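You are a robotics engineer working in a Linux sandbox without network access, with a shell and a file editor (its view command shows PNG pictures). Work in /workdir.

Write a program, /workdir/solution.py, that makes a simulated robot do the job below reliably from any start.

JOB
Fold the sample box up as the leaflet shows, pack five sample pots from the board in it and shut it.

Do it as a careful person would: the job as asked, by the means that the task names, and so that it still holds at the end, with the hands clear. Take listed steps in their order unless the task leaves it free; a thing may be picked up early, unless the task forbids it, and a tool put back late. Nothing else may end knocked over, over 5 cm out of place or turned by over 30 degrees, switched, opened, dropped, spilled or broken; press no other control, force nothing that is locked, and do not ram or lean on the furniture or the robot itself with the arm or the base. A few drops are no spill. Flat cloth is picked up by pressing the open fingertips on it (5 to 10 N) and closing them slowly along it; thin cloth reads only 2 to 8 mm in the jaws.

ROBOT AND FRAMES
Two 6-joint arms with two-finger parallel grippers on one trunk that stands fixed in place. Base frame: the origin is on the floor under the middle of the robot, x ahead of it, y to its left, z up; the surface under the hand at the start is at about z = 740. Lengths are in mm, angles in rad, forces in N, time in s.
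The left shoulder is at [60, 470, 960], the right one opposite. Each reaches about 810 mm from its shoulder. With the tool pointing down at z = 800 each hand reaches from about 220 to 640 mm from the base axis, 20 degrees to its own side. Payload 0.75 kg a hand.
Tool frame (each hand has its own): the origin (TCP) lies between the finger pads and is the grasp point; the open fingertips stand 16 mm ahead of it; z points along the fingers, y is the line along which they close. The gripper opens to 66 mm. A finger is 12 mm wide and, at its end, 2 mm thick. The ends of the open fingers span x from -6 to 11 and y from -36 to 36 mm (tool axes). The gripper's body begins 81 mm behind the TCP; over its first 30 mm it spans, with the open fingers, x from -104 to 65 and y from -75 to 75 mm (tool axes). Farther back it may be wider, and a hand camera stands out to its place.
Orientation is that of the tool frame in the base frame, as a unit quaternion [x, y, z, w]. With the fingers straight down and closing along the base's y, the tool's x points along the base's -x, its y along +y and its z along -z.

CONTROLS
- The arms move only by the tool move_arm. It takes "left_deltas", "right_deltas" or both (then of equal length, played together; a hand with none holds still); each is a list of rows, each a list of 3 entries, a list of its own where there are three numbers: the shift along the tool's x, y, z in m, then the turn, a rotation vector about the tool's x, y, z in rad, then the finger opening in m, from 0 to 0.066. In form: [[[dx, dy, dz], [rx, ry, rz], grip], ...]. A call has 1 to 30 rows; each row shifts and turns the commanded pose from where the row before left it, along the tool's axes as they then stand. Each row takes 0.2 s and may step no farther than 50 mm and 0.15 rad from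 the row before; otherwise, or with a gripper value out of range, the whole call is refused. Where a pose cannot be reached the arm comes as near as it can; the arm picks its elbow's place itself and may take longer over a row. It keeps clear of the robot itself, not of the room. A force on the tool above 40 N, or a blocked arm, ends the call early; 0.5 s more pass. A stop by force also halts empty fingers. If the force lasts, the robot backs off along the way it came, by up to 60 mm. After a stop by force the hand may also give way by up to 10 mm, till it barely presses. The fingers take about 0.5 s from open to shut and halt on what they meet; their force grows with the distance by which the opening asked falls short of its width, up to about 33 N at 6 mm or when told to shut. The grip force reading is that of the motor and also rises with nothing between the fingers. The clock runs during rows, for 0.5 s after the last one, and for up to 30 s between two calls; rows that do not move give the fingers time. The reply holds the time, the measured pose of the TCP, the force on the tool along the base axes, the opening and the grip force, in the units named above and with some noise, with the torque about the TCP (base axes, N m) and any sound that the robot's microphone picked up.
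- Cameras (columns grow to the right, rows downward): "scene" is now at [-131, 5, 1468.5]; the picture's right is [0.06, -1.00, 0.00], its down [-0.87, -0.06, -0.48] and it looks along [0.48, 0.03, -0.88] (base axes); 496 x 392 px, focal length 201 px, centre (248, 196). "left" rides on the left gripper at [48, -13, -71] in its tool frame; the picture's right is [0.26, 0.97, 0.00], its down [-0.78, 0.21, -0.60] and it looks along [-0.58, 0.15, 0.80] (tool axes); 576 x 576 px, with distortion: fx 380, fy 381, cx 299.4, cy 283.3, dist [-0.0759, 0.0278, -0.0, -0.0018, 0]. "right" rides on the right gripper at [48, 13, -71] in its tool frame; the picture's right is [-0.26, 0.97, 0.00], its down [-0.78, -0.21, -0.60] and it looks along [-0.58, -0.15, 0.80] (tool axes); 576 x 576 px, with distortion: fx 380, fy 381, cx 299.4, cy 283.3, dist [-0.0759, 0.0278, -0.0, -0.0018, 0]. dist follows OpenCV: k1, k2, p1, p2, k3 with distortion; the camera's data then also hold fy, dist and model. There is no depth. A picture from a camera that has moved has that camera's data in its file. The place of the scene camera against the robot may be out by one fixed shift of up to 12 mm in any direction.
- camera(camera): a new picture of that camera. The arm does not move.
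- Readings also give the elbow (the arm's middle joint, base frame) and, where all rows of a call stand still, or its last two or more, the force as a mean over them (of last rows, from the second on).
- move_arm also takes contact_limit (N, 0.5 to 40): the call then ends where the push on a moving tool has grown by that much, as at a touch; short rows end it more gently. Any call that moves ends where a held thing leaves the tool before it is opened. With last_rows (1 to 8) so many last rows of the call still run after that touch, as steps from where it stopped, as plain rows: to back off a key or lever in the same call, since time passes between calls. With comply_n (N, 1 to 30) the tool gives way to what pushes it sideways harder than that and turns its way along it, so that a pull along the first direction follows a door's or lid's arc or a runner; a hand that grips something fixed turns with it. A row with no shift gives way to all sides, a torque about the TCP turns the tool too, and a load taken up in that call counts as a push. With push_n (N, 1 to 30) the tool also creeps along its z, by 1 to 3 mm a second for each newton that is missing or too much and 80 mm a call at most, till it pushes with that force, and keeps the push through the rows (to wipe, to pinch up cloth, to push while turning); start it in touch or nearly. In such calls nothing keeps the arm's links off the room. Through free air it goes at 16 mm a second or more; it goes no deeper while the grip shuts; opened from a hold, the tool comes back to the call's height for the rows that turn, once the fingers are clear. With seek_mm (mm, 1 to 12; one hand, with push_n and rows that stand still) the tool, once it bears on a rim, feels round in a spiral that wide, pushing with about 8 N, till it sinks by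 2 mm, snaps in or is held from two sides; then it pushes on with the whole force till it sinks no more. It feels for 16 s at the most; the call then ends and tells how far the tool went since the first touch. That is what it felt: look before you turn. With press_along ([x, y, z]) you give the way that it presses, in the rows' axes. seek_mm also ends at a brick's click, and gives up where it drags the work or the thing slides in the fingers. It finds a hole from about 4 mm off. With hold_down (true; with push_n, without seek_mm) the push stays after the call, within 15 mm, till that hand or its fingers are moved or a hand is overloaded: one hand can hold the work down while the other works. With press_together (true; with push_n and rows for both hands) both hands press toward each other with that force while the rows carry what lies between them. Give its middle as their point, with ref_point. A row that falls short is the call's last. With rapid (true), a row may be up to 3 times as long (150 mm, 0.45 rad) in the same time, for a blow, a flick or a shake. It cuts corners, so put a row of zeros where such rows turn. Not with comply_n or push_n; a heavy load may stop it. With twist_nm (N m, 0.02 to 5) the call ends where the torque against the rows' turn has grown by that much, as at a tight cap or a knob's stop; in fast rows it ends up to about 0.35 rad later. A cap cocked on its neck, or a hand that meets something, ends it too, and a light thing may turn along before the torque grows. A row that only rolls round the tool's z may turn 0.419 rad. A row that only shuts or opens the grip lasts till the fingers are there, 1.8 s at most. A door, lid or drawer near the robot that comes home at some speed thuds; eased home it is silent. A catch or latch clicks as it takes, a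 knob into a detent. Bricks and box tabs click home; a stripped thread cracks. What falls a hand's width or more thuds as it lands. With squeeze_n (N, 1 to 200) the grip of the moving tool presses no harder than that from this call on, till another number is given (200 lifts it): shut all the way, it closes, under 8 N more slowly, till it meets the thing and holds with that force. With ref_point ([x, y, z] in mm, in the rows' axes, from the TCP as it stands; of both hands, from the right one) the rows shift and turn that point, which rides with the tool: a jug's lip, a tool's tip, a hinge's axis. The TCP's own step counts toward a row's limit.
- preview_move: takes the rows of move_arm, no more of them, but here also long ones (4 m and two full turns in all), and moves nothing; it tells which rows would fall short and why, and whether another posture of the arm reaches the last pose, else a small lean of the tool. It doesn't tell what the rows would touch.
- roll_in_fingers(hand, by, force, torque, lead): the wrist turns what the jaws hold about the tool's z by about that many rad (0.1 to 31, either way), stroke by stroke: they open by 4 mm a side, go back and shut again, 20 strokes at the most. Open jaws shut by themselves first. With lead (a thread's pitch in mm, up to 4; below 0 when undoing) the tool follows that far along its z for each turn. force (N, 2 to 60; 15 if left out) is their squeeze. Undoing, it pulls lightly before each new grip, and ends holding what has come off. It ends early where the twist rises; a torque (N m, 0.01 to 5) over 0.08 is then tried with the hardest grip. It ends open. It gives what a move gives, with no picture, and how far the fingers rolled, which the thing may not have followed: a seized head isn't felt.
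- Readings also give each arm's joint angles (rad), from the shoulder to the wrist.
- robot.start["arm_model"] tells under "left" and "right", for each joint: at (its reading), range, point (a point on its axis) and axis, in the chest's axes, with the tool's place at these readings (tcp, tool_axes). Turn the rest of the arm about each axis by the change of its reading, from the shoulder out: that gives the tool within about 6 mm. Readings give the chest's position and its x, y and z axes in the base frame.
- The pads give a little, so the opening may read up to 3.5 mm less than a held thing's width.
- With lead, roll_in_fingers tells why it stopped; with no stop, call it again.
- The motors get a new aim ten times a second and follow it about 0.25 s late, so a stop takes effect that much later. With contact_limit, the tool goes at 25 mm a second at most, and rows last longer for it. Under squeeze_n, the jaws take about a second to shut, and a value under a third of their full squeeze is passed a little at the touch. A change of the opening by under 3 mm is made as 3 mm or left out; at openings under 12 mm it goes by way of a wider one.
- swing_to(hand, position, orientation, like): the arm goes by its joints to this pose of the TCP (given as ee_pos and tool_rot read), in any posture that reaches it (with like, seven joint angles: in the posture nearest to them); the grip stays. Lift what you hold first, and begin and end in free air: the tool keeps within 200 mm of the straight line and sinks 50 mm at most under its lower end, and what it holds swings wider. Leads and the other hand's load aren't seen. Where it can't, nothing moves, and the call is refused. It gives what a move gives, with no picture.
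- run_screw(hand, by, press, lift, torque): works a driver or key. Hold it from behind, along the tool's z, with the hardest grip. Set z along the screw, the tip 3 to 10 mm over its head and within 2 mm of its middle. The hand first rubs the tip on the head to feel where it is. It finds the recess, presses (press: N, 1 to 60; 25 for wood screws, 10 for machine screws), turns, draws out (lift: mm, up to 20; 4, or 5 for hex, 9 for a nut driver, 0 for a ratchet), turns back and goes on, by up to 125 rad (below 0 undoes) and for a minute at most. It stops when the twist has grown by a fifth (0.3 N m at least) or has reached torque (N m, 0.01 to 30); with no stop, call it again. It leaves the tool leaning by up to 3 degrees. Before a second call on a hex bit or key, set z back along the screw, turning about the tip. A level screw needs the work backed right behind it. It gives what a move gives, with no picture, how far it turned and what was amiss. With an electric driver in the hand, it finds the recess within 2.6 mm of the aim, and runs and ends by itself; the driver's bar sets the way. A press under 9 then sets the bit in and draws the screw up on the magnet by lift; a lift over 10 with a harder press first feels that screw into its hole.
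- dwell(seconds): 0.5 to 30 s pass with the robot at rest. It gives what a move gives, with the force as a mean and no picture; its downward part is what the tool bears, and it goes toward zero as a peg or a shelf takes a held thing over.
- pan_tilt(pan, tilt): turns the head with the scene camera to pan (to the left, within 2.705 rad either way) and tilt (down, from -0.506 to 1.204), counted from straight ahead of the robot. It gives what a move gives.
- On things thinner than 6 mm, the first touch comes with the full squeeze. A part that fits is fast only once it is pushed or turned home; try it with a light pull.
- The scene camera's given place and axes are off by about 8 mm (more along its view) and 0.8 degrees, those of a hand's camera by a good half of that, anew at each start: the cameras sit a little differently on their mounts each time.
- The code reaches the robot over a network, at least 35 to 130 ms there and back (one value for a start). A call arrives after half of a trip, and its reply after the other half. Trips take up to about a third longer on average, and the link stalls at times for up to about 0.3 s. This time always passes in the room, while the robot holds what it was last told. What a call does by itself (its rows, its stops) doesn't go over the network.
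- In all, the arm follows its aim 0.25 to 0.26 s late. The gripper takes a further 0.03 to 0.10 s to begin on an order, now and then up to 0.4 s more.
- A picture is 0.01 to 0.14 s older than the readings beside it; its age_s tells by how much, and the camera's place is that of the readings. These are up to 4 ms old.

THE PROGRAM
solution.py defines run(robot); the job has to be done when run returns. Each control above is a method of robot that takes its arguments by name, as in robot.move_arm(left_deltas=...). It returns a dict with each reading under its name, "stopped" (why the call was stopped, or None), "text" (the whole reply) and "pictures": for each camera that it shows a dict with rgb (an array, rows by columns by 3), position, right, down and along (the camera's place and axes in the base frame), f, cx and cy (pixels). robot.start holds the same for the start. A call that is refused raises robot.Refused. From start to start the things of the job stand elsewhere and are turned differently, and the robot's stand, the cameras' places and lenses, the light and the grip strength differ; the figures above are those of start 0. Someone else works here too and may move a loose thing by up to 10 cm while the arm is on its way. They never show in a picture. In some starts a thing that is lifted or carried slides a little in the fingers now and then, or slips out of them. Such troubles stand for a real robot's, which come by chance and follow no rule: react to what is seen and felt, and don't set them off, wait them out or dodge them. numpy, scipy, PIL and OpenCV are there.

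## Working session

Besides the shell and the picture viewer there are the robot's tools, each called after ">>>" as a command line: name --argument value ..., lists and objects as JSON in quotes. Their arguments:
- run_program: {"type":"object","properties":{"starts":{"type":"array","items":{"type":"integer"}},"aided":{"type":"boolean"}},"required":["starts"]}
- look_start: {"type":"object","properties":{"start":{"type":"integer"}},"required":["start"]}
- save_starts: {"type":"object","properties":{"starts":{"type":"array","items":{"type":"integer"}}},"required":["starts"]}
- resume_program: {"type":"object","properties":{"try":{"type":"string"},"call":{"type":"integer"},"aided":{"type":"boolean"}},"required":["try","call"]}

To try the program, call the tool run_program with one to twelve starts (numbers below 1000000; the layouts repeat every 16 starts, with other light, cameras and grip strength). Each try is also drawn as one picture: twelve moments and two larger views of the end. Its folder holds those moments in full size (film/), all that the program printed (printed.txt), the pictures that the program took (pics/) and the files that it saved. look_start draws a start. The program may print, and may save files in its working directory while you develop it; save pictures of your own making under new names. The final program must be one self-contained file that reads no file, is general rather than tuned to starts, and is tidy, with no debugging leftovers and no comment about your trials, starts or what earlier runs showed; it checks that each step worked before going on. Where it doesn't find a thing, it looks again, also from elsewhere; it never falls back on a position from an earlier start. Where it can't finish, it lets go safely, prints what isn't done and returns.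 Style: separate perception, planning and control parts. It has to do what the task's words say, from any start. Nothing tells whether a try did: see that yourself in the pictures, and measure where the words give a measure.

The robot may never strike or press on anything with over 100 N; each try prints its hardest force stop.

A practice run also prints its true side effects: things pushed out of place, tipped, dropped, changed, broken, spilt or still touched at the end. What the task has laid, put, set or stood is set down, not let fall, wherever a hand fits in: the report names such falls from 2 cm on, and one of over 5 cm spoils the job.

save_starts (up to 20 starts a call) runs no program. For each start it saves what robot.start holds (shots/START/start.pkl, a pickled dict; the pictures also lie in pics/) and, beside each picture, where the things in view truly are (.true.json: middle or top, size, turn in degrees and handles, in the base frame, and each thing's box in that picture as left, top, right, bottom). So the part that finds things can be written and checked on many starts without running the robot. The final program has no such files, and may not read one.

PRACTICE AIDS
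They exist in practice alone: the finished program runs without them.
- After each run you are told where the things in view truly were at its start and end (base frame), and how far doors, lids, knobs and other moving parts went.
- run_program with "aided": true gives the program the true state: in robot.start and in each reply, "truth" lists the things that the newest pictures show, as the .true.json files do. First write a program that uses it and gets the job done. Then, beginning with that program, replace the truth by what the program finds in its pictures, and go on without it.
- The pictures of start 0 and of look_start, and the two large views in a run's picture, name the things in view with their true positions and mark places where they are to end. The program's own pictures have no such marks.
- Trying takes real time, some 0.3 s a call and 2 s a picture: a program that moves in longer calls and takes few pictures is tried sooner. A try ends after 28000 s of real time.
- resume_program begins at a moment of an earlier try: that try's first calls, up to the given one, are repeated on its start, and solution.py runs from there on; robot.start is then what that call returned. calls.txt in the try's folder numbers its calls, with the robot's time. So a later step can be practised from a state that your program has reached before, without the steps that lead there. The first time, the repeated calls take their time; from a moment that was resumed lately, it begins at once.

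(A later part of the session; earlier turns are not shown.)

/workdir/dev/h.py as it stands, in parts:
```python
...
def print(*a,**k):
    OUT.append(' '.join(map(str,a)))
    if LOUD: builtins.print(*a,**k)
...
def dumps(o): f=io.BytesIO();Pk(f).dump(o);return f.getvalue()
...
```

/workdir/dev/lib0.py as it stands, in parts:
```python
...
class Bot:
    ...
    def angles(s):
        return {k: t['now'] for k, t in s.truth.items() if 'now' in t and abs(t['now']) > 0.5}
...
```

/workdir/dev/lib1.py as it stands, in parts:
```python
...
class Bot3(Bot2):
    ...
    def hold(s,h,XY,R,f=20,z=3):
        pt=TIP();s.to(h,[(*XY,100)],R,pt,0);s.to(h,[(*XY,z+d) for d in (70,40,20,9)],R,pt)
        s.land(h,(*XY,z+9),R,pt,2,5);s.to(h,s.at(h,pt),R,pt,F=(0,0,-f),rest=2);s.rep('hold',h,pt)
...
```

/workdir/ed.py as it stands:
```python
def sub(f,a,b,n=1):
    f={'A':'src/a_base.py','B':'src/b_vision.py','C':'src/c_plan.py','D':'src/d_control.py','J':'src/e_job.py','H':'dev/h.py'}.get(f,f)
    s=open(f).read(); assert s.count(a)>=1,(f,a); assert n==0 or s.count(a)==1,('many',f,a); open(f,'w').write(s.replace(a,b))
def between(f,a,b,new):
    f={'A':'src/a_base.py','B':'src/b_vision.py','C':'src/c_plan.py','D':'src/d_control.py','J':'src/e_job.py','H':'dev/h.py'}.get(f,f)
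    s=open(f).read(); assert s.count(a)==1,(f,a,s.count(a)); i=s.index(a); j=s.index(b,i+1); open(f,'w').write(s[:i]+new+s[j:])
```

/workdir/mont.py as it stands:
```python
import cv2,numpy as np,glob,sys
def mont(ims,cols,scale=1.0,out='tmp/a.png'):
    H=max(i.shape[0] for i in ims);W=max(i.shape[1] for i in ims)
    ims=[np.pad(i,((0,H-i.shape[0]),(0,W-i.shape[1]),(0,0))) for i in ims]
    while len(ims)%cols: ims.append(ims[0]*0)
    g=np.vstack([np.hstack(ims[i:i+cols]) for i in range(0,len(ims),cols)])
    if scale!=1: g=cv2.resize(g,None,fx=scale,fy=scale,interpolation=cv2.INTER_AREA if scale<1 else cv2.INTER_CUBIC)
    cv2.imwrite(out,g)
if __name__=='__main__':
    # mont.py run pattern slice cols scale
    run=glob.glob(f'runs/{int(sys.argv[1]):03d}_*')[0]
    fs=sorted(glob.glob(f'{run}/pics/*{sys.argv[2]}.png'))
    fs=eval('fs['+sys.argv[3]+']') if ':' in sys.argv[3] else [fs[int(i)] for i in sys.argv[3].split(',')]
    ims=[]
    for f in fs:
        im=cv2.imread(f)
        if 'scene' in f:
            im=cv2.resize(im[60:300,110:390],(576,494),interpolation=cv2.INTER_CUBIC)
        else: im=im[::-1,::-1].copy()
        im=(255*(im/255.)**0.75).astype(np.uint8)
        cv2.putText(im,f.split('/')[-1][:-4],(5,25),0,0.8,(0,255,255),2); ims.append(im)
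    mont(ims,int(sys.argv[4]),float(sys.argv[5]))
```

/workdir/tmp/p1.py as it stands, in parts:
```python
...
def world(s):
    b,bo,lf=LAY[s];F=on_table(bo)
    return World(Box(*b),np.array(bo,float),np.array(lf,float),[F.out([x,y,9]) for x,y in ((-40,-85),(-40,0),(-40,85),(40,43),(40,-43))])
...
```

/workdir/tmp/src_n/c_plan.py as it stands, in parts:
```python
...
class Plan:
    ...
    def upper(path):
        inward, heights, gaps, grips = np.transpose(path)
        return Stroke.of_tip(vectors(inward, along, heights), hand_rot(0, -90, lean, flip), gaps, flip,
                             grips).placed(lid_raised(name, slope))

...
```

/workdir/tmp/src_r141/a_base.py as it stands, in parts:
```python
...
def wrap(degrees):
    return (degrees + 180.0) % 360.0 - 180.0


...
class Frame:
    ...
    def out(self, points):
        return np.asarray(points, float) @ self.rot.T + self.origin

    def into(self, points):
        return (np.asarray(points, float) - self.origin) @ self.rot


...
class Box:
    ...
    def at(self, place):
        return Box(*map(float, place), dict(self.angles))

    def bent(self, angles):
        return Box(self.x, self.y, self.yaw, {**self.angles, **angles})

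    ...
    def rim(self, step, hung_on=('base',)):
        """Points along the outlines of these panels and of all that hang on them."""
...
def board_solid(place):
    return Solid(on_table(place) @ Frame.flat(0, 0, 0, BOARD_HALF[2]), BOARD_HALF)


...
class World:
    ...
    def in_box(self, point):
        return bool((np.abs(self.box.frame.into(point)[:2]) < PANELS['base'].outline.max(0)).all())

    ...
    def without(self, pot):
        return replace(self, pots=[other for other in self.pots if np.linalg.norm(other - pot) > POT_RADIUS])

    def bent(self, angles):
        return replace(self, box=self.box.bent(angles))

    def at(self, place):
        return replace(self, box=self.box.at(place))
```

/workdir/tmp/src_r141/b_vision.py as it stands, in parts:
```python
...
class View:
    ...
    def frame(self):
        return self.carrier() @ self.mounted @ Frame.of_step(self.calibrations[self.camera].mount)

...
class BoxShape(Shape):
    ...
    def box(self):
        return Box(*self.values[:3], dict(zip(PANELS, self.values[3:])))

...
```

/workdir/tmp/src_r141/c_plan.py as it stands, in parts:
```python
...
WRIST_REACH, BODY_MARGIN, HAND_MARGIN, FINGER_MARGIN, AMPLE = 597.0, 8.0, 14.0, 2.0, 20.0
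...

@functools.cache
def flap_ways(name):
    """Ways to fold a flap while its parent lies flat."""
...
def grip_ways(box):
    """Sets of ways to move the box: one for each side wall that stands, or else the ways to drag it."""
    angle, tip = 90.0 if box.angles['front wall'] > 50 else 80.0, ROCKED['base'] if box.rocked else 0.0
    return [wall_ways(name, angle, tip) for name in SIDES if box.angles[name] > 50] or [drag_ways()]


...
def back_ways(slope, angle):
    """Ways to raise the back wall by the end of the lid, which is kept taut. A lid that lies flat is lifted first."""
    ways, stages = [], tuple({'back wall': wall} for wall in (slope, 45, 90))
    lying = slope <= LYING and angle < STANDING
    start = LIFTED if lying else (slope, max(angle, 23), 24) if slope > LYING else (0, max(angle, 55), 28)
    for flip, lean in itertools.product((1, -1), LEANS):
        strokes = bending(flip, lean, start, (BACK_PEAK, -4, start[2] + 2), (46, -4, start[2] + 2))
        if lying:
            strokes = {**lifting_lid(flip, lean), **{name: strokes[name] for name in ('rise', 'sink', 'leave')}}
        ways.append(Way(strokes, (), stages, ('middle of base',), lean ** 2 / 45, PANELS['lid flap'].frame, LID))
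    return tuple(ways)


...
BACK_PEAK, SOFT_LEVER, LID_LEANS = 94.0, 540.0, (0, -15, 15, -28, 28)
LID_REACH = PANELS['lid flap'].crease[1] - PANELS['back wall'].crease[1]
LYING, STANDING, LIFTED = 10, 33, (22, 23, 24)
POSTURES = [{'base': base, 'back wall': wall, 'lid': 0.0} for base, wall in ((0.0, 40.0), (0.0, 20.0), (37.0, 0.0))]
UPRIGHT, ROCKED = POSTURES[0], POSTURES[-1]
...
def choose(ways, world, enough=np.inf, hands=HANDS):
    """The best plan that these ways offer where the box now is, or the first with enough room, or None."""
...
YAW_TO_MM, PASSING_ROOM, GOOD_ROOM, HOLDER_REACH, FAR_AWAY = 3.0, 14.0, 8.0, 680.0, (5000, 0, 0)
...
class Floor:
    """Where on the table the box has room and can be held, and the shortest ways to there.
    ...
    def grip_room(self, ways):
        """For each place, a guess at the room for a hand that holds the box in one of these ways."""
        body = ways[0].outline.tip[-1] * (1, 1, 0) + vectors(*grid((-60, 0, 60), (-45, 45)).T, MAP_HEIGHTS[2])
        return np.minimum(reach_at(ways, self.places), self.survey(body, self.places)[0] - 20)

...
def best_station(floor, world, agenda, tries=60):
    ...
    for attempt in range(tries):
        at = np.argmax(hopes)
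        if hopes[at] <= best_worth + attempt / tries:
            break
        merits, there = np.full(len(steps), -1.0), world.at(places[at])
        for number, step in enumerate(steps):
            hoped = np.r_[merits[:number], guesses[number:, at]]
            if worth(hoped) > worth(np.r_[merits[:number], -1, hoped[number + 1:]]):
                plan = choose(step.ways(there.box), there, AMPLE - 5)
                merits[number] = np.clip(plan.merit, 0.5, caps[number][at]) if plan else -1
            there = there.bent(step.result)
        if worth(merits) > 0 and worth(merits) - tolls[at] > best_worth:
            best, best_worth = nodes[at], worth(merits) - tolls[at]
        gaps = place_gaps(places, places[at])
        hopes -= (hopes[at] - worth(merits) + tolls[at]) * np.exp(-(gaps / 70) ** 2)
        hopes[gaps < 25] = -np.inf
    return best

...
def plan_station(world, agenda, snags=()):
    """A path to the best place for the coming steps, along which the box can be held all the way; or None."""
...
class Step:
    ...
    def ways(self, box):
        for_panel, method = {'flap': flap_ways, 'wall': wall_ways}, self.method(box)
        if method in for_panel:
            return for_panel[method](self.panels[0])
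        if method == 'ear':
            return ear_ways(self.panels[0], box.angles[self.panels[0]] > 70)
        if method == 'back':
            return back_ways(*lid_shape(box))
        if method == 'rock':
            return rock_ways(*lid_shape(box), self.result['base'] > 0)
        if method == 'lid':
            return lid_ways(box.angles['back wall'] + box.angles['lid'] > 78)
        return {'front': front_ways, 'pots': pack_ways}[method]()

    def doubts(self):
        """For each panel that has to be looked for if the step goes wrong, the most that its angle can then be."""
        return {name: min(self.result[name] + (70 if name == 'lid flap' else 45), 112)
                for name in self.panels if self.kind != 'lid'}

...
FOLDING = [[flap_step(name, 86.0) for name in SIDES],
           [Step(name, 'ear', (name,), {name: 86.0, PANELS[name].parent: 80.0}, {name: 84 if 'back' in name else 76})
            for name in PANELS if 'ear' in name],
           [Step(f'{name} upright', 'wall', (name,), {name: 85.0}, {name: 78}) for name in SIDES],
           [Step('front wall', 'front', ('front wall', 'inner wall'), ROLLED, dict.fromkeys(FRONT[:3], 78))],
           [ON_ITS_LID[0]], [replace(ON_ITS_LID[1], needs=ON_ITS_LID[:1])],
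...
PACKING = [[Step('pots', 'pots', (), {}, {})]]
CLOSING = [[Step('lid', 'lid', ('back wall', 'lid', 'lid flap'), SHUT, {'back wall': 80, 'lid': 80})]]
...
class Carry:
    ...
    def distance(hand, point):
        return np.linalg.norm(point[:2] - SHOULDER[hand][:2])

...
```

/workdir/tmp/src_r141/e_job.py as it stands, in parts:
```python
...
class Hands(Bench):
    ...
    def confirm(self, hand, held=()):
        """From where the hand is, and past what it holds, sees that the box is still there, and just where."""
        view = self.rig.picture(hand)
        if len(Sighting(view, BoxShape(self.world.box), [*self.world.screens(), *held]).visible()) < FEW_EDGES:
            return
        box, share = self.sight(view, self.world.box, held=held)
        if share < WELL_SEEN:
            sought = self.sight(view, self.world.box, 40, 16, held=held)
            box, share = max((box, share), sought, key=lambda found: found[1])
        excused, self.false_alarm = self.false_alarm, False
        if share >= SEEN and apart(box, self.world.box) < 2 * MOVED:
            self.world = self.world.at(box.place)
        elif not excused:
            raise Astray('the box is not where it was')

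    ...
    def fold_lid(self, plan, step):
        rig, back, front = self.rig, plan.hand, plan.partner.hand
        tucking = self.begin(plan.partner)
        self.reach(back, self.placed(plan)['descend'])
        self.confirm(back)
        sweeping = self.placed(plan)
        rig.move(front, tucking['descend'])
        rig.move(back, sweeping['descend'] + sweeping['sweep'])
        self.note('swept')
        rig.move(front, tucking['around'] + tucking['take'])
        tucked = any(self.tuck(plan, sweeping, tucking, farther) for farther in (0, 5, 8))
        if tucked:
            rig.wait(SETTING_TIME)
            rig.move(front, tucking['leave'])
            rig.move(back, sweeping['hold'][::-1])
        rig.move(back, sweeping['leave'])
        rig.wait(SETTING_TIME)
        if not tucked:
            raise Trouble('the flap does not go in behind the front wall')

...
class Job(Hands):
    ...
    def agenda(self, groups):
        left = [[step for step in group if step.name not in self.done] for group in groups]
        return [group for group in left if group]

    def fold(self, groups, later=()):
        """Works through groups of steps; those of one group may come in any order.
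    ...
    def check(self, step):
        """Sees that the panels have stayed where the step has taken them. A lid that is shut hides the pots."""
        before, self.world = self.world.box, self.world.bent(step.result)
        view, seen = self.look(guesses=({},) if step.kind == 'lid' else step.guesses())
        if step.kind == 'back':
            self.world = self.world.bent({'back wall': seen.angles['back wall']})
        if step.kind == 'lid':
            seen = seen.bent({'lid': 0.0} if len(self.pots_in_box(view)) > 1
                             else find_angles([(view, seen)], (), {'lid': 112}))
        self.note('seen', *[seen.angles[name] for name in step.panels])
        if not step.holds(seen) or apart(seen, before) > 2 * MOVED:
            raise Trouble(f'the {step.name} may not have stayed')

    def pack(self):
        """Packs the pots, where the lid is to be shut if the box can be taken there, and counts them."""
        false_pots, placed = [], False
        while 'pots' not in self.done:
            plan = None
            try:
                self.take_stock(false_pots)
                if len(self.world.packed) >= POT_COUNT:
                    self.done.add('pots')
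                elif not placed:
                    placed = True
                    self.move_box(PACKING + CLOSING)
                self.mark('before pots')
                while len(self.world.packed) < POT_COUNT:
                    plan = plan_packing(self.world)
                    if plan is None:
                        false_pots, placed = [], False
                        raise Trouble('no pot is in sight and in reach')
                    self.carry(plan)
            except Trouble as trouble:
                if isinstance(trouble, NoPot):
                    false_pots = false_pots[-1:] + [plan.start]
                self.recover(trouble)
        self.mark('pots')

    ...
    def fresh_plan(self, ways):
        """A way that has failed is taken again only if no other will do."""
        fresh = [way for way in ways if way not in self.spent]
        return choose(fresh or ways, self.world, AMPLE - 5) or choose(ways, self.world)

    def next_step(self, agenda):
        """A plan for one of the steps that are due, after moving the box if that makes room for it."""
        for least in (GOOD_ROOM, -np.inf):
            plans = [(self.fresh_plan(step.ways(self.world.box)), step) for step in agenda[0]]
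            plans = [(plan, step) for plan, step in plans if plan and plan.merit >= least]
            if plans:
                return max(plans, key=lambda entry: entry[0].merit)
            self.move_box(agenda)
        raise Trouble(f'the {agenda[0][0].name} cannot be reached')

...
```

```bash
cd /workdir && cat tmp/p4.py; cat lay.py | head -40; sed -n 676,735p runs/141_start213/calls.txt | awk '{printf "%s:%s:%s ",$1,$2,$4}'; python mont.py 141 "" "0,1" 2 0.5 >/dev/null 2>&1; python - <<'EOF'
import sys; sys.path.insert(0,'.')
from mont import *
ims=[]
for n in ['685_right','689_left','705_left','710_left','715_left','718_left','721_left','726_right','730_left']:
    im=cv2.imread(f'runs/141_start213/pics/{n}.png')[::-1,::-1].copy();im=(255*(im/255.)**0.75).astype(np.uint8);cv2.putText(im,n,(5,25),0,0.8,(0,255,255),2);ims.append(im)
mont(ims,3,0.66)
EOF
```

```text
exec(open('tmp/p1.py').read().split("if __name__")[0])
import builtins
def simulate(s,seed):
    rng=np.random.default_rng(seed*100+s)
    w=world(s);tag=''
    jig=lambda w,a=5:w.at(w.box.place+rng.uniform(-a,a,3)*[1,1,0.4])
    w=jig(w)
    if seed%2:
        for _ in range(200):
            ang=rng.uniform(0,6.3);d=rng.uniform(40,100)*np.array([np.cos(ang),np.sin(ang),0])
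            v=replace(w,board=w.board+d,pots=[p+d for p in w.pots])
            if board_solid(v.board).distance(v.box.rim(10)).min()>12 and v.board[0]>300 and all(p[0]>230 for p in v.pots): w=v;tag=f'board+{d[:2].round()}';break
    todo=[list(g) for g in FOLDING+PACKING+CLOSING];out=[];t0=time.time();moved=0
    while todo:
        plans=[(choose(st.ways(w.box),w,AMPLE-5),st) for st in todo[0]]
        ok=[(p,st) for p,st in plans if p and ((p.merit>=GOOD_ROOM and st.name!='pots') or moved)]
        if ok:
            p,st=max(ok,key=lambda e:e[0].merit);w=w.bent(st.result);todo[0].remove(st);moved=0
            out.append(f"{''.join(x[0] for x in st.name.split()).upper()}{p.hand[0]}{p.merit:.0f}"+(f'[{p.way.cost:.0f}]' if st.kind=='front' else ''))
            if not todo[0]: todo.pop(0)
            if st.name!='pots': w=jig(w,4)
            continue
        if moved>3: out.append('STUCK');break
        path=plan_station(w,todo);moved+=1
        if path is None: out.append('NOSTATION '+todo[0][0].name);w=jig(w,0.5);continue
        legs=''
        while len(path)>1:
            p,part=plan_slide(w,path)
            if not p: legs+='X';break
            legs+=p.hand[0];w=jig(w.at(part[-1]),3);path=path[len(part)-1:]
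        out.append(f"->({w.box.x:.0f},{w.box.y:.0f},{wrap(w.box.yaw):.0f}){legs}")
    builtins.print(s,seed,tag,' '.join(out),f'{time.time()-t0:.0f}s',flush=True)
for seed in eval(sys.argv[2]):
    for s in eval(sys.argv[1]): simulate(s,seed)
import json,glob,numpy as np,cv2,sys
sys.path.insert(0,'dev')
from flatfit import outline
from lib0 import rz
import itertools
def layout(s):
    T={}
    pots=[]
    for f in glob.glob(f'shots/{s}/pics/*.true.json'):
        for t in json.load(open(f))['things']:
            if t['name']=='sample pot':
                if not any(np.linalg.norm(np.array(t['centre'])-p)<5 for p in pots): pots.append(np.array(t['centre']))
            else: T[t['name']]=t
    if 'board' not in T:
        P=np.array(pots)[:,:2];M=np.array([(-40,-85),(-40,0),(-40,85),(40,-43),(40,43)]);best=(1e9,)
        for a in range(0,360):
            Q=M@rz(np.radians(a))[:2,:2].T
            for q in Q:
                c=P[0]-q;e=np.linalg.norm(P[:,None]-(Q+c)[None],axis=2).min(1).sum()
                if e<best[0]:best=(e,c,a)
        T['board']=dict(centre=list(best[1])+[744],yaw=best[2],size=[160,240,9])
    return T,pots
def rect(t):
    a,b=t['size'][:2];return np.array([(-a,-b),(a,-b),(a,b),(-a,b)])/2@rz(np.radians(t['yaw']))[:2,:2].T+t['centre'][:2]
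if __name__=='__main__':
    ims=[]
    for s in range(16):
        T,pots=layout(s);im=np.full((280,360,3),255,np.uint8)
        px=lambda P:(np.c_[(700-np.array(P)[:,1])*.3,(900-np.array(P)[:,0])*.3]).astype(np.int32)
        for v in range(-500,900,100):
            cv2.polylines(im,[px([(v,-500),(v,700)])],0,(225,)*3);cv2.polylines(im,[px([(0,v),(900,v)])],0,(225,)*3 if v else (150,)*3)
        for y in (470,-470):
            c=px([(60,y)])[0];cv2.circle(im,tuple(map(int,c)),180,(255,150,0));cv2.circle(im,tuple(map(int,c)),5,(255,150,0),-1);cv2.circle(im,tuple(map(int,c)),222,(255,220,180))
        b=T['sample box'];cv2.polylines(im,[px(np.array(outline)@rz(np.radians(b['yaw']))[:2,:2].T+b['centre'][:2]),px(rect(b))],1,(0,100,200))
        cv2.polylines(im,[px(rect(T['board']))],1,(0,120,0))
        for p in pots: cv2.circle(im,tuple(map(int,px([p])[0])),6,(200,0,200))
        if 'box leaflet' in T:
            l=T['box leaflet'];print(s,l)
            if 'size' in l and 'yaw' in l: cv2.polylines(im,[px(rect(l))],1,(0,0,200))
        print(s,np.round(T['board']['centre']),T['board']['yaw'],len(pots),rect(T['board'])[np.argmax(rect(T['board'])[:,1])].round())
676:1589.0:camera 677:1592.5:move_arm 678:1593.3:swing_to 679:1596.2:move_arm 680:1597.0:swing_to 681:1602.2:move_arm 682:1605.3:move_arm 683:1606.3:dwell 684:1606.4:camera 685:1612.6:move_arm 686:1618.4:move_arm 687:1619.1:swing_to 688:1620.3:dwell 689:1620.3:camera 690:1625.4:move_arm 691:1626.1:swing_to 692:1627.2:dwell 693:1627.2:camera 694:1630.9:move_arm 695:1631.6:swing_to 696:1634.5:move_arm 697:1635.3:swing_to 698:1640.4:move_arm 699:1643.5:move_arm 700:1644.6:dwell 701:1644.6:camera 702:1651.0:move_arm 703:1656.8:move_arm 704:1657.5:swing_to 705:1658.5:dwell 706:1658.6:camera 707:1663.7:move_arm 708:1664.4:swing_to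 709:1665.5:dwell 710:1665.5:camera 711:1669.1:move_arm 712:1669.8:swing_to 713:1672.8:move_arm 714:1673.6:swing_to 715:1678.7:move_arm 716:1681.8:move_arm 717:1682.9:dwell 718:1682.9:camera 719:1689.3:move_arm 720:1695.1:move_arm 721:1695.8:swing_to 722:1696.9:dwell 723:1696.9:camera 724:1702.0:move_arm 725:1702.8:swing_to 726:1703.8:dwell 727:1703.9:camera 728:1707.4:move_arm 729:1708.1:swing_to 730:1711.1:move_arm 731:1711.8:swing_to 732:1717.2:move_arm 733:1720.3:move_arm 734:1721.3:dwell 735:1721.4:camera 
```

View /workdir/tmp/a.png

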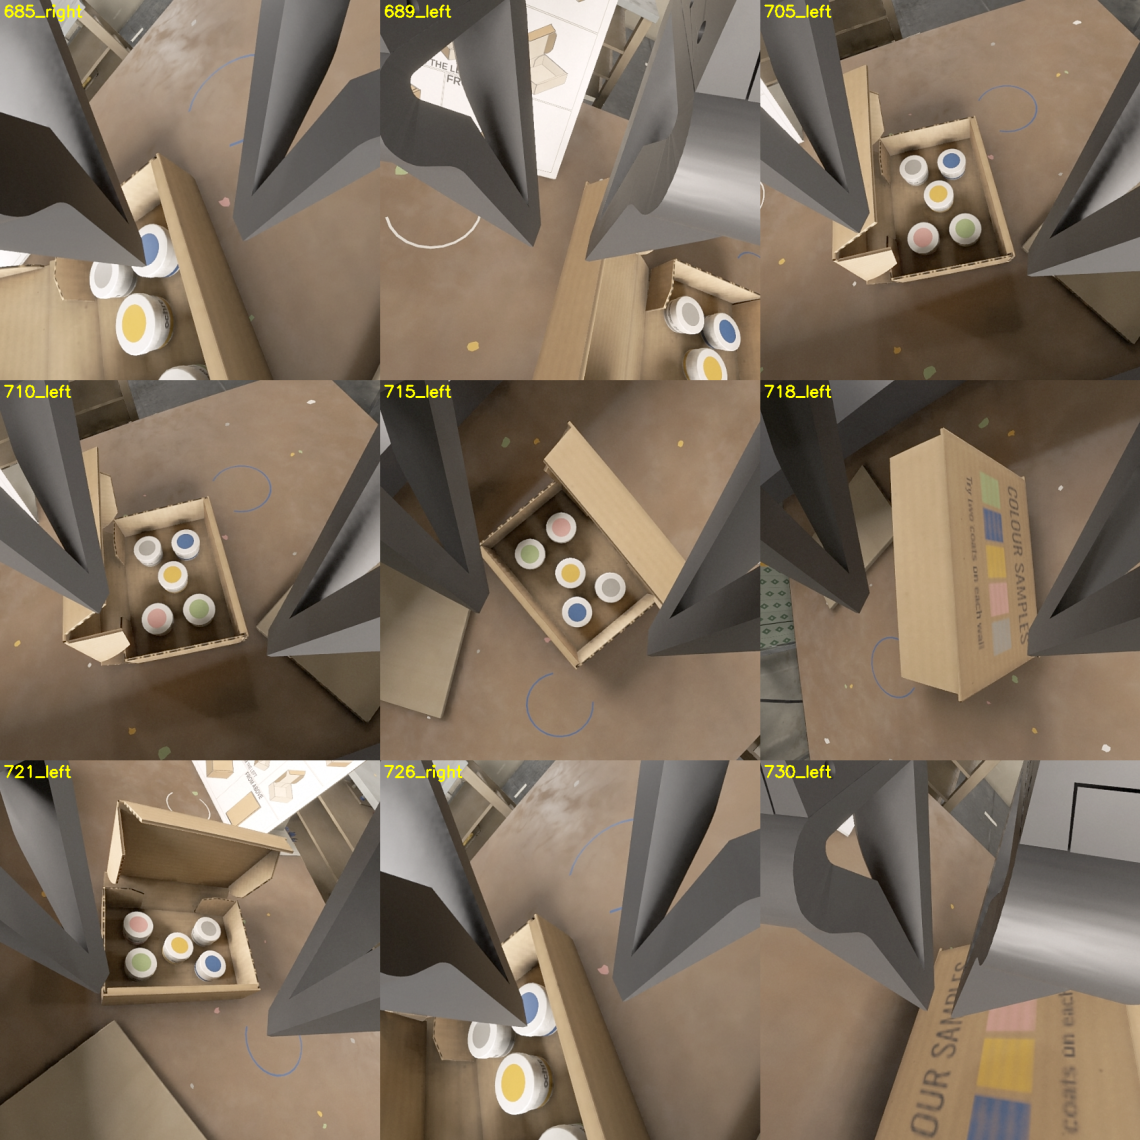

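```bash
cd /workdir && awk '$2>1380 && $2<1520{printf "%s:%s:%s ",$1,$2,$4}' runs/141_start213/calls.txt; echo; grep -c camera runs/141_start213/calls.txt; for d in runs/13[4-7]_start*; do grep -v "   fit" $d/out.txt | awk -v d=$d '/== before lid.? call/{f=1; printf "%s %s: ", substr(d,6), $8} f&&/tuck|held|press|seen|TROUBLE/{printf "%s; ", $0} /seen|TROUBLE/{if(f)print ""; f=0}' | sed 's/| [-0-9,]* //g; s/  */ /g'; done | cut -c1-250; cat tmp/p1.py | head -30
```

```text
577:1381.5:move_arm 578:1384.4:move_arm 579:1385.2:swing_to 580:1386.2:dwell 581:1386.3:camera 582:1389.2:move_arm 583:1391.2:move_arm 584:1392.2:dwell 585:1392.3:camera 586:1399.5:move_arm 587:1402.8:move_arm 588:1403.6:swing_to 589:1404.6:dwell 590:1404.7:camera 591:1405.8:move_arm 592:1406.9:dwell 593:1406.9:camera 594:1408.3:move_arm 595:1411.2:move_arm 596:1412.8:move_arm 597:1414.8:move_arm 598:1415.5:swing_to 599:1417.5:move_arm 600:1419.4:move_arm 601:1420.4:dwell 602:1420.5:camera 603:1425.2:move_arm 604:1431.8:move_arm 605:1432.9:move_arm 606:1433.7:swing_to 607:1434.7:dwell 608:1434.7:camera 609:1435.9:move_arm 610:1437.0:dwell 611:1437.0:camera 612:1438.4:move_arm 613:1441.4:move_arm 614:1442.9:move_arm 615:1445.1:move_arm 616:1445.8:swing_to 617:1446.9:dwell 618:1446.9:camera 619:1449.0:move_arm 620:1450.9:move_arm 621:1452.0:dwell 622:1452.0:camera 623:1454.7:move_arm 624:1455.8:dwell 625:1455.8:camera 626:1461.8:move_arm 627:1462.8:dwell 628:1462.9:camera 629:1469.9:move_arm 630:1470.6:swing_to 631:1471.7:dwell 632:1471.7:camera 633:1476.0:move_arm 634:1476.8:swing_to 635:1477.8:dwell 636:1477.8:camera 637:1480.1:move_arm 638:1486.6:move_arm 639:1488.8:move_arm 640:1494.9:move_arm 641:1498.5:move_arm 642:1500.4:move_arm 643:1503.8:move_arm 644:1510.3:dwell 645:1512.5:move_arm 646:1514.4:move_arm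 647:1516.3:move_arm 
171
135_start147 301,159,1: tuck [4.5 5. 0.7] BW:88 LID:82 LF:104; held [-4.4 5.4 9.4] BW:90 LID:83 LF:98; press [-0.6 -0.1 4.2] LID:91 LF:89; seen 91.1 87.0 89.9 ; 
135_start149 365,132,0: tuck [ 6.3 7.8 -0.8] BW:87 LID:84 LF:92; held [-3.8 3.3 6.8] ; press [-1.9 -0.9 3.4] LID:92 LF:88; seen 92.5 87.0 89.9 ; 
135_start150 306,161,2: tuck [ 4.5 6.8 -1.2] BW:88 LID:83 LF:94; held [-4.2 6.3 8.3] LID:85; press [-0.4 -0.1 3.6] LID:91 LF:89; seen 91.6 89.1 89.9 ; 
135_start153 337,147,-2: tuck [ 4.5 7.2 -1. ] BW:88 LID:81 LF:104; held [-6.5 6.2 10.1] BW:90 LF:101; press [0.8 2.4 1.7] LID:89 LF:91; seen 93.0 87.0 89.9 ; 
135_start154 334,147,-1: tuck [ 5.7 6.1 -0.7] BW:88 LID:82 LF:100; held [-3.5 4.8 8.3] BW:90; press [0.9 0.3 2.5] LID:89 LF:91; seen 88.0 87.0 89.3 ; 
135_start156 321,106,-1: tuck [2.5 1.5 1.3] BW:86 LID:82 LF:92; held [-4. 3.6 6.4] LID:87; press [-0.1 1.4 3.1] LID:92 LF:88; seen 86.5 91.3 89.9 ; 
135_start158 377,119,-2: tuck [5.8 7.5 0.7] BW:86 LID:83 LF:92; held [-4.7 3.7 6.5] LID:86; press [1.4 0.8 3.1] LID:92 LF:87; seen 92.0 84.8 89.9 ; 
135_start159 401,111,0: tuck [ 6. 6.5 -1.7] BW:87 LID:84 LF:92; held [-5. 4.5 7.1] LID:85; press [1. 0.8 2.4] LID:91 LF:88; seen 89.9 89.1 90.0 LBE:89; 
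135_start160 336,151,-34: tuck [ 0.4 6.1 -0.8] BW:88 LID:82 LF:102; held [1. 1.6 3.4] LID:85 LF:95; press [-0.7 1. 3.2] LID:92 LF:87; seen 92.8 87.0 89.9 ; 
135_start171 363,81,2: tuck [1.8 0.1 4. ] BW:86 LID:83 LF:92; held [-3.8 5.7 8. ] BW:89; press [-0.3 -0.2 2. ] LID:92 LF:88; seen 90.3 89.1 90.0 LBE:90; 
135_start173 330,152,-1: tuck [ 4.2 6. -0.5] BW:88 LID:83 LF:94; held [-4. 4.5 8.2] LID:85; press [-1.1 -0.8 3.6] LID:93 LF:87; seen 91.9 87.0 89.9 ; 
136_start148 325,140,-4: tuck [2.7 3.5 0.5] BW:87 LID:83 LF:96; held [-5.6 7.5 11. ] BW:89; press [-0.2 0.6 3.1] LID:90 LF:90; seen 93.0 87.0 89.9 ; 
136_start171 368,79,-1: tuck [2. 0.1 2.8] BW:87 LID:82 LF:93; held [-3.2 3. 5.7] LID:84; press [-1.1 0.3 2.7] LID:92 LF:87; seen 92.5 89.1 90.0 LBE:89; 
136_start177 326,59,-1: tuck [-0. 0.6 3.2] BW:86 LID:83 LF:92; held [-3.3 5.3 6.9] BW:89; press [-0.7 -1.9 2.4] LID:92 LF:87; seen 89.4 89.1 89.9 ; 
136_start178 322,139,1: tuck [3.5 4.4 0.1] BW:87 LID:82 LF:98; held [-4.2 4.9 8.8] BW:89; press [-0.2 0. 2.3] LID:92 LF:88; seen 86.0 91.3 89.9 BW:87; 
136_start183 320,153,1: tuck [ 4.7 7.3 -0.7] IW:93 BW:86 LID:82 LF:92; held [-3.8 2.1 4.1] LID:88 LF:91; press [1.1 1.8 3.1] LID:92 LF:87; seen 91.9 89.1 89.9 ; 
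136_start184 323,164,-18: tuck [2. 8.8 0.5] BW:89 LID:80 LF:106; STOP 667 move_arm stopped in row 7 (right hand): the held thing left the tool; the commanded pose is now the; held [-4.7 5.3 8.5] LID:86 LF:92; press [0.5 0.5 3.4] LID:91 LF:88; seen 91
136_start188 318,99,-1: tuck [1.6 1.3 2.6] BW:87 LID:81 LF:101; held [-5.9 6.9 11.2] BW:90 LID:83; press [ 0. -0.5 2.8] BW:89 LID:92 LF:88; seen 86.6 89.1 89.9 ; 
136_start189 338,142,0: tuck [ 5.1 5.2 -0.3] BW:88 LID:83 LF:94; held [-3.5 5. 5.5] ; press [0.8 0.8 3.1] LID:92 LF:88; seen 92.1 89.1 89.9 LBE:89; 
136_start190 394,110,1: tuck [5.4 5.3 5.3] BW:86 LID:77 LF:91; held [-5.2 5.4 8.6] WT:84 IW:95 BW:90 LID:79 LF:97; press [-0.1 1. 2.8] BW:89 LID:91 LF:89; seen 91.2 89.1 90.0 ; 
136_start192 411,94,-1: tuck [ 1.8 -1.9 12.1] WT:82 BW:86 LID:79 LF:75; tuck [ 6.6 6.6 -0.2] LID:82 LF:99; held [-5.5 5.7 8.1] BW:89; press [-0.3 -1.5 3.8] LID:92 LF:88; seen 90.8 89.1 90.0 LBE:90; 
137_start185 307,147,-4: tuck [ 4.6 5.7 -1.7] RBE:89 BW:87 LID:84 LF:95 LBE:89; held [-4.7 7. 11.2] BW:89; press [0.8 1. 3.4] LID:90 LF:90; seen 91.6 84.8 89.9 ; 
137_start191 410,102,-2: tuck [6.7 6.9 0.5] BW:87 LID:84 LF:92; held [-4.4 4.1 6.4] ; press [0.2 1.6 3.2] LID:92 LF:88; seen 90.1 89.1 90.0 LBE:89; 
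137_start193 419,69,0: tuck [3.2 2.3 3.5] BW:86 LID:82 LF:92; held [-5.1 5. 7.1] BW:88; press [-0.3 -1. 2.4] LID:92 LF:88; seen 88.0 91.3 90.0 ; 
137_start194 335,99,0: tuck [3.1 2. 3. ] BW:87 LID:83 LF:93; held [-2.9 4.3 6.1] BW:90 LF:95; press [0.5 1.9 2.7] BW:88 LID:92 LF:87; seen 86.8 93.5 89.9 ; 
137_start196 337,129,-2: tuck [ 4. 5.5 -0.4] BW:88 LID:82 LF:104; held [-4.8 4.6 7. ] LF:102; press [0.7 0.6 2.6] LID:91 LF:89; seen 92.4 87.0 89.9 ; 
137_start197 329,160,-15: tuck [2.3 8.3 1. ] LID:79 LF:112 LBE:90; held [-6.9 4.2 12.6] ; press [0.2 1.5 2.3] LID:89 LF:91; seen 90.6 87.0 90.4 RBE:90 BW:87 LF:89; 
137_start198 319,154,0: tuck [4.1 5. 0.3] BW:88 LID:82 LF:100; held [-4.8 6.2 10.6] BW:90; press [0.8 1.6 2.8] BW:88 LID:91 LF:89; seen 85.8 91.3 89.9 ; 
137_start199 312,148,3: tuck [3. 4.5 7.5] BW:86 LID:78 LF:90; tuck [ 5.3 7.4 -0.5] BW:88 LID:82 LF:95; held [-2.7 2.7 4.6] BW:90 LID:88 LF:92; press [0.9 0.8 3. ] LID:90 LF:90; seen 86.5 91.3 89.9 ; 
137_start200 358,120,3: tuck [4.4 5.1 0.1] BW:86 LID:83 LF:92; held [-5.1 3.7 6.9] BW:88; press [0.1 0.7 2.7] LID:91 LF:89; seen 86.2 91.3 89.9 ; 
137_start201 353,159,-31: tuck [ 0.2 8.7 -0.1] BW:88 LID:81 LF:101; held [0.5 3. 5.6] LID:86 LF:94; press [-0.2 1.4 2.8] LID:92 LF:88; seen 90.8 87.0 89.9 ; 
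import sys,time,pickle,glob,os;sys.path.insert(0,".")
exec("".join(open(f).read() for f in sorted(glob.glob("src/*.py"))+["dev/h.py"]));LOUD=True
np.set_printoptions(precision=1,suppress=True,linewidth=220)
LAY={0:((409,206,-19),(406,-205,165),(708,427,-76)),1:((315,136,-98),(330,-199,145),(676,545,-96)),2:((295,114,-119),(416,-249,178),(566,495,-96)),3:((341,211,-88),(363,-107,33),(662,630,-77)),4:((350,170,-4),(315,-234,143),(640,505,-81)),5:((301,221,27),(315,-125,27),(699,527,-90)),6:((370,232,-65),(452,-57,191),(797,637,-88)),7:((404,277,-96),(434,-72,242),(731,660,-104)),8:((294,197,-63),(433,-136,-59),(639,567,-77)),9:((344,172,-68),(388,-141,200),(719,583,-94)),10:((326,103,-29),(395,-186,-57),(667,433,-78)),11:((327,128,-80),(329,-161,64),(562,531,-85)),12:((336,204,-102),(472,-112,147),(714,558,-84)),13:((304,292,-96),(328,-103,153),(552,618,-98)),14:((338,290,-123),(374,-125,-82),(632,615,-95)),15:((381,261,-51),(479,-145,147),(760,600,-85))}
def world(s):
    b,bo,lf=LAY[s];F=on_table(bo)
    return World(Box(*b),np.array(bo,float),np.array(lf,float),[F.out([x,y,9]) for x,y in ((-40,-85),(-40,0),(-40,85),(40,43),(40,-43))])
if __name__=='__main__':
  t=time.time();flap_ways('left side');print(time.time()-t)
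  for s in LAY:
    w=world(s);t=time.time();o=[]
    for n in ('left side','right side'):
        p=choose(flap_ways(n),w);o.append(p and (p.hand,round(p.merit),p.way.cost))
    print(s,o,round(time.time()-t,2))
```

```bash
cd /workdir && cat > tmp/q1.py <<'EOF'
exec(open('tmp/p1.py').read().split("if __name__")[0])
import builtins
w=world(2)
done={}
for g in FOLDING[:6]:
    for st in g: w=w.bent(st.result)
w=w.bent({'left lid wing':100.,'right lid wing':100.})
for pl in [(620,109,70),(610,109,70),(600,105,70)]:
  for name,a in (('rocked',ROCKED),('upright',UPRIGHT)):
    v=w.bent(a).at(np.array(pl,float));t=time.time();f=Floor(v)
    builtins.print(pl,name,'room',f.room[f.start].round(),'grip',f.grip[f.start].round(),[f.grip_room(ws)[f.start].round() for ws in grip_ways(v.box)],'reachable',np.isfinite(f.lengths).sum(),[(p and (p.hand,round(p.merit))) for p in (choose(ws,v) for ws in grip_ways(v.box))],time.time()-t)
v=w.bent(UPRIGHT).at(np.array((620,109,70.)));p=plan_station(v,PACKING+CLOSING);builtins.print(p if p is None else p[-1])
EOF
python tmp/q1.py; python - <<'EOF'
import sys; sys.path.insert(0,'.')
from mont import *
ims=[]
for n in ['371_scene','484_scene','552_scene','641_scene']:
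    im=cv2.imread(f'runs/141_start210/pics/{n}.png');im=cv2.resize(im[90:290,110:400],(580,400),interpolation=cv2.INTER_CUBIC);im=(255*(im/255.)**0.75).astype(np.uint8);cv2.putText(im,n,(5,25),0,0.8,(0,255,255),2);ims.append(im)
mont(ims,2,0.9)
EOF
```

```text
(620, 109, 70) rocked room 21.0 grip 26.0 [np.float64(12.0), np.float64(26.0)] reachable 25447 [('left', 10), None] 1.3998589515686035
(620, 109, 70) upright room 24.0 grip 23.0 [np.float64(5.0), np.float64(23.0)] reachable 26563 [None, None] 1.3769588470458984
(610, 109, 70) rocked room 24.0 grip 17.0 [np.float64(13.0), np.float64(17.0)] reachable 25739 [('left', 10), None] 1.2854394912719727
(610, 109, 70) upright room 27.0 grip 28.0 [np.float64(9.0), np.float64(28.0)] reachable 26604 [None, ('left', -4)] 1.2567379474639893
(600, 105, 70) rocked room 31.0 grip 15.0 [np.float64(15.0), np.float64(9.0)] reachable 26007 [('left', 10), None] 1.3670732975006104
(600, 105, 70) upright room 35.0 grip 28.0 [np.float64(9.0), np.float64(28.0)] reachable 26936 [None, ('left', 5)] 1.3179938793182373
None
```

View /workdir/tmp/a.png

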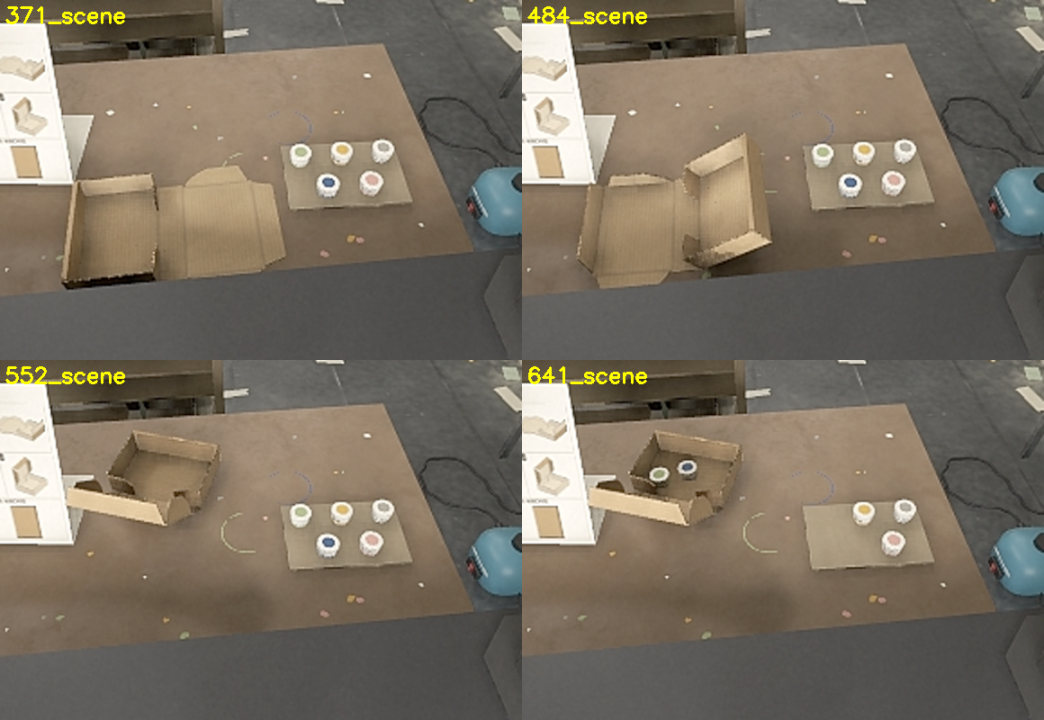

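```bash
cd /workdir && cat > tmp/e.py <<'EOF'
import sys; sys.path.insert(0,'tmp')
from ed import *
sub('C',"(BACK_PEAK, -4, start[2] + 2), (46, -4, start[2] + 2))","(BACK_PEAK, -4, start[2] + TAUT), (46, -4, start[2] + TAUT / 2))")
sub('C',"LYING, STANDING, LIFTED = 10, 33, (22, 23, 24)","LYING, STANDING, LIFTED, TAUT = 10, 33, (22, 23, 24), 4")
sub('C','''            return lid_ways(box.angles['back wall'] + box.angles['lid'] > 78)
''','''            return lid_ways(lid_creased(box))
''')
sub('C','''@functools.cache
def lid_ways(creased):''','''def lid_creased(box):
    return box.angles['back wall'] + box.angles['lid'] > 78


@functools.cache
def lid_ways(creased):''')
sub('C','''    def doubts(self):''','''    def traps(self, world):
        """Whether the step would leave the lid raised where it stands in the way of every hold on the box."""
        after = world.bent(self.result)
        holds = (choose(ways, after, GOOD_ROOM) for ways in grip_ways(after.box))
        return (self.result.get('back wall') == UPRIGHT['back wall']
                and not any(hold and hold.merit + hold.way.cost >= GOOD_ROOM for hold in holds))

    def doubts(self):''')
sub('C','''                plan = choose(step.ways(there.box), there, AMPLE - 5)
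''','''                plan = None if step.traps(there) else choose(step.ways(there.box), there, AMPLE - 5)
''')
sub('J','''            plans = [(self.fresh_plan(step.ways(self.world.box)), step) for step in agenda[0]]
''','''            plans = [(self.fresh_plan(step.ways(self.world.box)), step) for step in agenda[0]
                     if least < 0 or not step.traps(self.world)]
''')
sub('J','''        excused, self.false_alarm = self.false_alarm, False
''','')
sub('J',"        elif not excused:","        elif not self.false_alarm:")
sub('J','''        """From where the hand is, and past what it holds, sees that the box is still there, and just where."""''',
'''        """From where the hand is, and past what it holds, sees that the box is still there, and just where.

        Once a better look has shown an alarm to be false, a poor view does not stop the same step again."""''')
sub('J','''        self.confirm(back)
''','''        if not lid_creased(self.world.box):
            self.confirm(back)
''')
sub('J','''        before, self.world = self.world.box, self.world.bent(step.result)
''','''        before, self.world, self.false_alarm = self.world.box, self.world.bent(step.result), False
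''')
sub('J','''                    self.carry(plan)
''','''                    self.carry(plan)
                    self.false_alarm = False
''')
EOF
python -c "exec(open('tmp/e.py').read())"
cat > tmp/p5.py <<'EOF'
exec(open('tmp/p1.py').read().split("if __name__")[0])
import builtins
MOST_TROUBLES=4
class Mock(Job):
    def __init__(s,w,rng):
        s.world,s.rng,s.false_alarm,s.out=w,rng,False,[];s.done,s.spent,s.snags,s.troubles=set(),[],[],0
    def jig(s,a,turn=0.4): s.world=s.world.at(s.world.box.place+s.rng.uniform(-a,a,3)*[1,1,turn])
    def note(s,tag,*v):
        if tag=='TROUBLE': s.out.append('!'+v[0][:40])
    def mark(s,n): pass
    def mark_before(s,p,st): s.out.append(f"{''.join(x[0] for x in st.name.split()).upper()}{p.hand[0]}{p.merit:.0f}")
    def watch_board(s): pass
    def withdraw(s,h): pass
    def take_stock(s,f=()): s.jig(0.5)
    def look(s,*a,**k): s.jig(0.7)
    def slide(s,plan,places):
        s.world=s.world.at(places[-1]);s.jig(4 if plan.way.touching else 10,0.4 if plan.way.touching else 0.15);b=s.world.box;s.out.append(f">{plan.hand[0]}({b.x:.0f},{b.y:.0f},{wrap(b.yaw):.0f})")
    def check(s,step):
        s.world=s.world.bent(step.result);s.jig({'ear':14,'rock':8,'flap':5}.get(step.kind,3))
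    def carry(s,p):
        s.world=s.world.without(p.start)
        if s.world.in_box(p.goal): s.world.packed.append(s.world.box.frame.into(p.goal)[:2])
        else: s.world.pots.append(p.goal)
        s.out.append(f"{'p' if s.world.in_box(p.goal) else 'r'}{p.hand[0]}{p.merit:.0f}")
        if len(s.out)>90: raise KeyboardInterrupt
for k in ('flap','ear','wall','front','back','rock','lid'): setattr(Mock,'fold_'+k,lambda s,p,st:None)
def simulate(s,seed):
    rng=np.random.default_rng(seed*100+s);w=world(s);tag='';t0=time.time()
    if seed%3==2:
        for _ in range(200):
            ang=rng.uniform(0,6.3);d=rng.uniform(20,60)*np.array([np.cos(ang),np.sin(ang),0])
            v=replace(w,board=w.board+d,pots=[p+d for p in w.pots])
            if board_solid(v.board).distance(v.box.rim(10)).min()>12 and v.board[0]>300 and all(p[0]>230 for p in v.pots): w=v;tag=f'board+{d[:2].round()}';break
    w=replace(w,leaflet=w.leaflet+rng.uniform(-12,12,3)*[1,1,0.3])
    j=Mock(w,rng);j.jig(2);res='OK'
    try: j.fold(FOLDING,PACKING+CLOSING);j.pack();j.fold(CLOSING)
    except (Trouble,KeyboardInterrupt) as t: res='FAIL';pickle.dump(dumps((j.world,j.done)),open(f'tmp/stuck_{s}_{seed}.pkl','wb'))
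    builtins.print(res,s,seed,tag,' '.join(j.out),f'{time.time()-t0:.0f}s',flush=True)
if __name__=='__main__':
  for seed in eval(sys.argv[2]):
    for s in eval(sys.argv[1]): simulate(s,seed)
EOF
grep -n "^class World" -A16 src/*.py | head -30; (OMP_NUM_THREADS=1 timeout 500 python tmp/p5.py "[2,13]" "[0,1]" & OMP_NUM_THREADS=1 timeout 500 python tmp/p5.py "[2,10]" "[3,4]"; wait)
```

```text
src/a_base.py:477:class World:
src/a_base.py-478-    """All that is known of the table: places of box, board and leaflet, feet of loose pots, spots of packed ones."""
src/a_base.py-479-    box: Box
src/a_base.py-480-    board: np.ndarray
src/a_base.py-481-    leaflet: np.ndarray
src/a_base.py-482-    pots: list
src/a_base.py-483-    packed: list = field(default_factory=list)
src/a_base.py-484-
src/a_base.py-485-    def things(self):
src/a_base.py-486-        return [board_solid(self.board), *leaflet_solids(self.leaflet), *map(pot_solid, self.pots)]
src/a_base.py-487-
src/a_base.py-488-    def fixtures(self):
src/a_base.py-489-        return [PLINTH, COLUMN, *self.things()]
src/a_base.py-490-
src/a_base.py-491-    def screens(self):
src/a_base.py-492-        """The things that may hide a part of the box."""
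src/a_base.py-493-        return self.things() + self.contents()
OK 2 0  LSl20 >l(367,155,-111) RSl9 RBEl20 LFEl20 >l(379,61,-104) LBEl18 >l(448,102,-127) RFEl20 RSUl20 LSUl16 >l(346,195,-153) >l(312,207,179) FWl12 >l(434,149,130) >l(401,-20,16) BWl4 LFl17 >l(478,168,88) RLWl17 LLWl11 >l(332,87,0) BDl20 pr9 pr13 pr8 rr10 pl12 rr10 pl12 Ll15 32s
OK 2 3  LSl20 >l(361,172,-102) RSl-1 RBEl20 LFEl10 >l(421,37,-69) LBEl20 >l(460,115,-124) RFEl20 RSUl16 >l(361,194,-157) >l(327,200,171) LSUl20 FWl15 >l(513,74,77) >l(408,-8,14) BWl14 LFl17 >r(527,-6,56) LLWl10 RLWl9 >l(340,115,-0) BDl20 pr9 rr14 pl16 rr14 pl16 rr14 pl16 rr13 pl15 Ll14 37s
OK 13 0  >l(341,250,-94) LSl18 RSl12 RBEl20 LBEl20 LFEl8 >l(451,146,-133) RFEl20 LSUl20 RSUl20 >l(443,132,-130) FWl-3 >l(341,134,0) BWl14 >l(566,13,35) LFl16 LLWl20 RLWl17 >l(334,140,-2) BDl19 pl15 pl12 pl9 pl8 rr17 pl19 Ll7 21s
OK 10 3  >l(290,88,-30) RSr11 >l(394,164,59) LSl20 RFEl20 RBEl20 LFEl12 >l(360,170,138) LBEl20 LSUl19 RSUl11 FWl10 >l(350,40,1) BWl20 LFl20 RLWl10 >l(339,165,-29) LLWl6 BDl20 >l(343,157,-30) rr17 pl17 rr17 pl16 rr17 pl19 rr14 pl16 rr13 pl15 Ll9 31s
OK 2 1  LSl20 >l(376,147,-128) >l(392,164,-143) RSl12 RBEl20 LBEl19 >l(445,82,-122) RFEl20 LFEl14 LSUl20 RSUl16 >l(357,193,-153) >l(322,198,-179) FWl14 >l(339,13,-0) BWl13 >r(569,-31,39) LFl17 LLWl20 >r(328,16,1) RLWl15 BDl20 pr13 pr17 pr17 pr19 pr15 Ll15 26s
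OK 2 4  LSl20 >l(381,151,-119) RSl15 RBEl20 LBEl17 LFEl20 >l(438,125,-129) RFEl20 RSUl20 LSUl11 >l(313,196,179) FWl14 >l(330,3,-16) >l(377,-16,8) BWl20 LFl14 RLWl9 >l(511,99,52) LLWl14 >l(313,141,0) BDl20 pr9 rr15 pl16 rr15 pl17 rr13 pl15 rr7 pl9 Ll14 33s
OK 13 1  >l(346,249,-97) RSl13 >l(673,212,133) >l(477,190,78) >l(451,216,79) LSl12 RFEl20 RBEl20 LBEl20 >l(417,185,42) LFEl20 LSUl20 RSUl20 >l(653,199,159) >l(487,116,-142) FWl-1 >l(571,51,4) >l(500,99,48) BWl-7 >l(621,69,49) LFl16 LLWl20 >l(318,146,-2) RLWl14 BDl16 >l(315,146,-1) pl15 pl12 pl12 rr15 pl17 rr9 pl11 >l(362,135,2) Ll8 35s
OK 10 4  >l(296,83,-28) RSr7 >l(398,166,60) LSl20 RFEl20 RBEl20 LBEl20 >l(361,176,139) LFEl20 LSUl20 RSUl13 FWl13 >l(355,163,-2) BWl7 LFl20 RLWl12 >l(515,140,39) LLWl13 BDl17 >l(379,118,4) rr17 pl17 rr17 pl14 rr17 pl19 rr14 pl15 rr14 pl16 Ll11 27s
```

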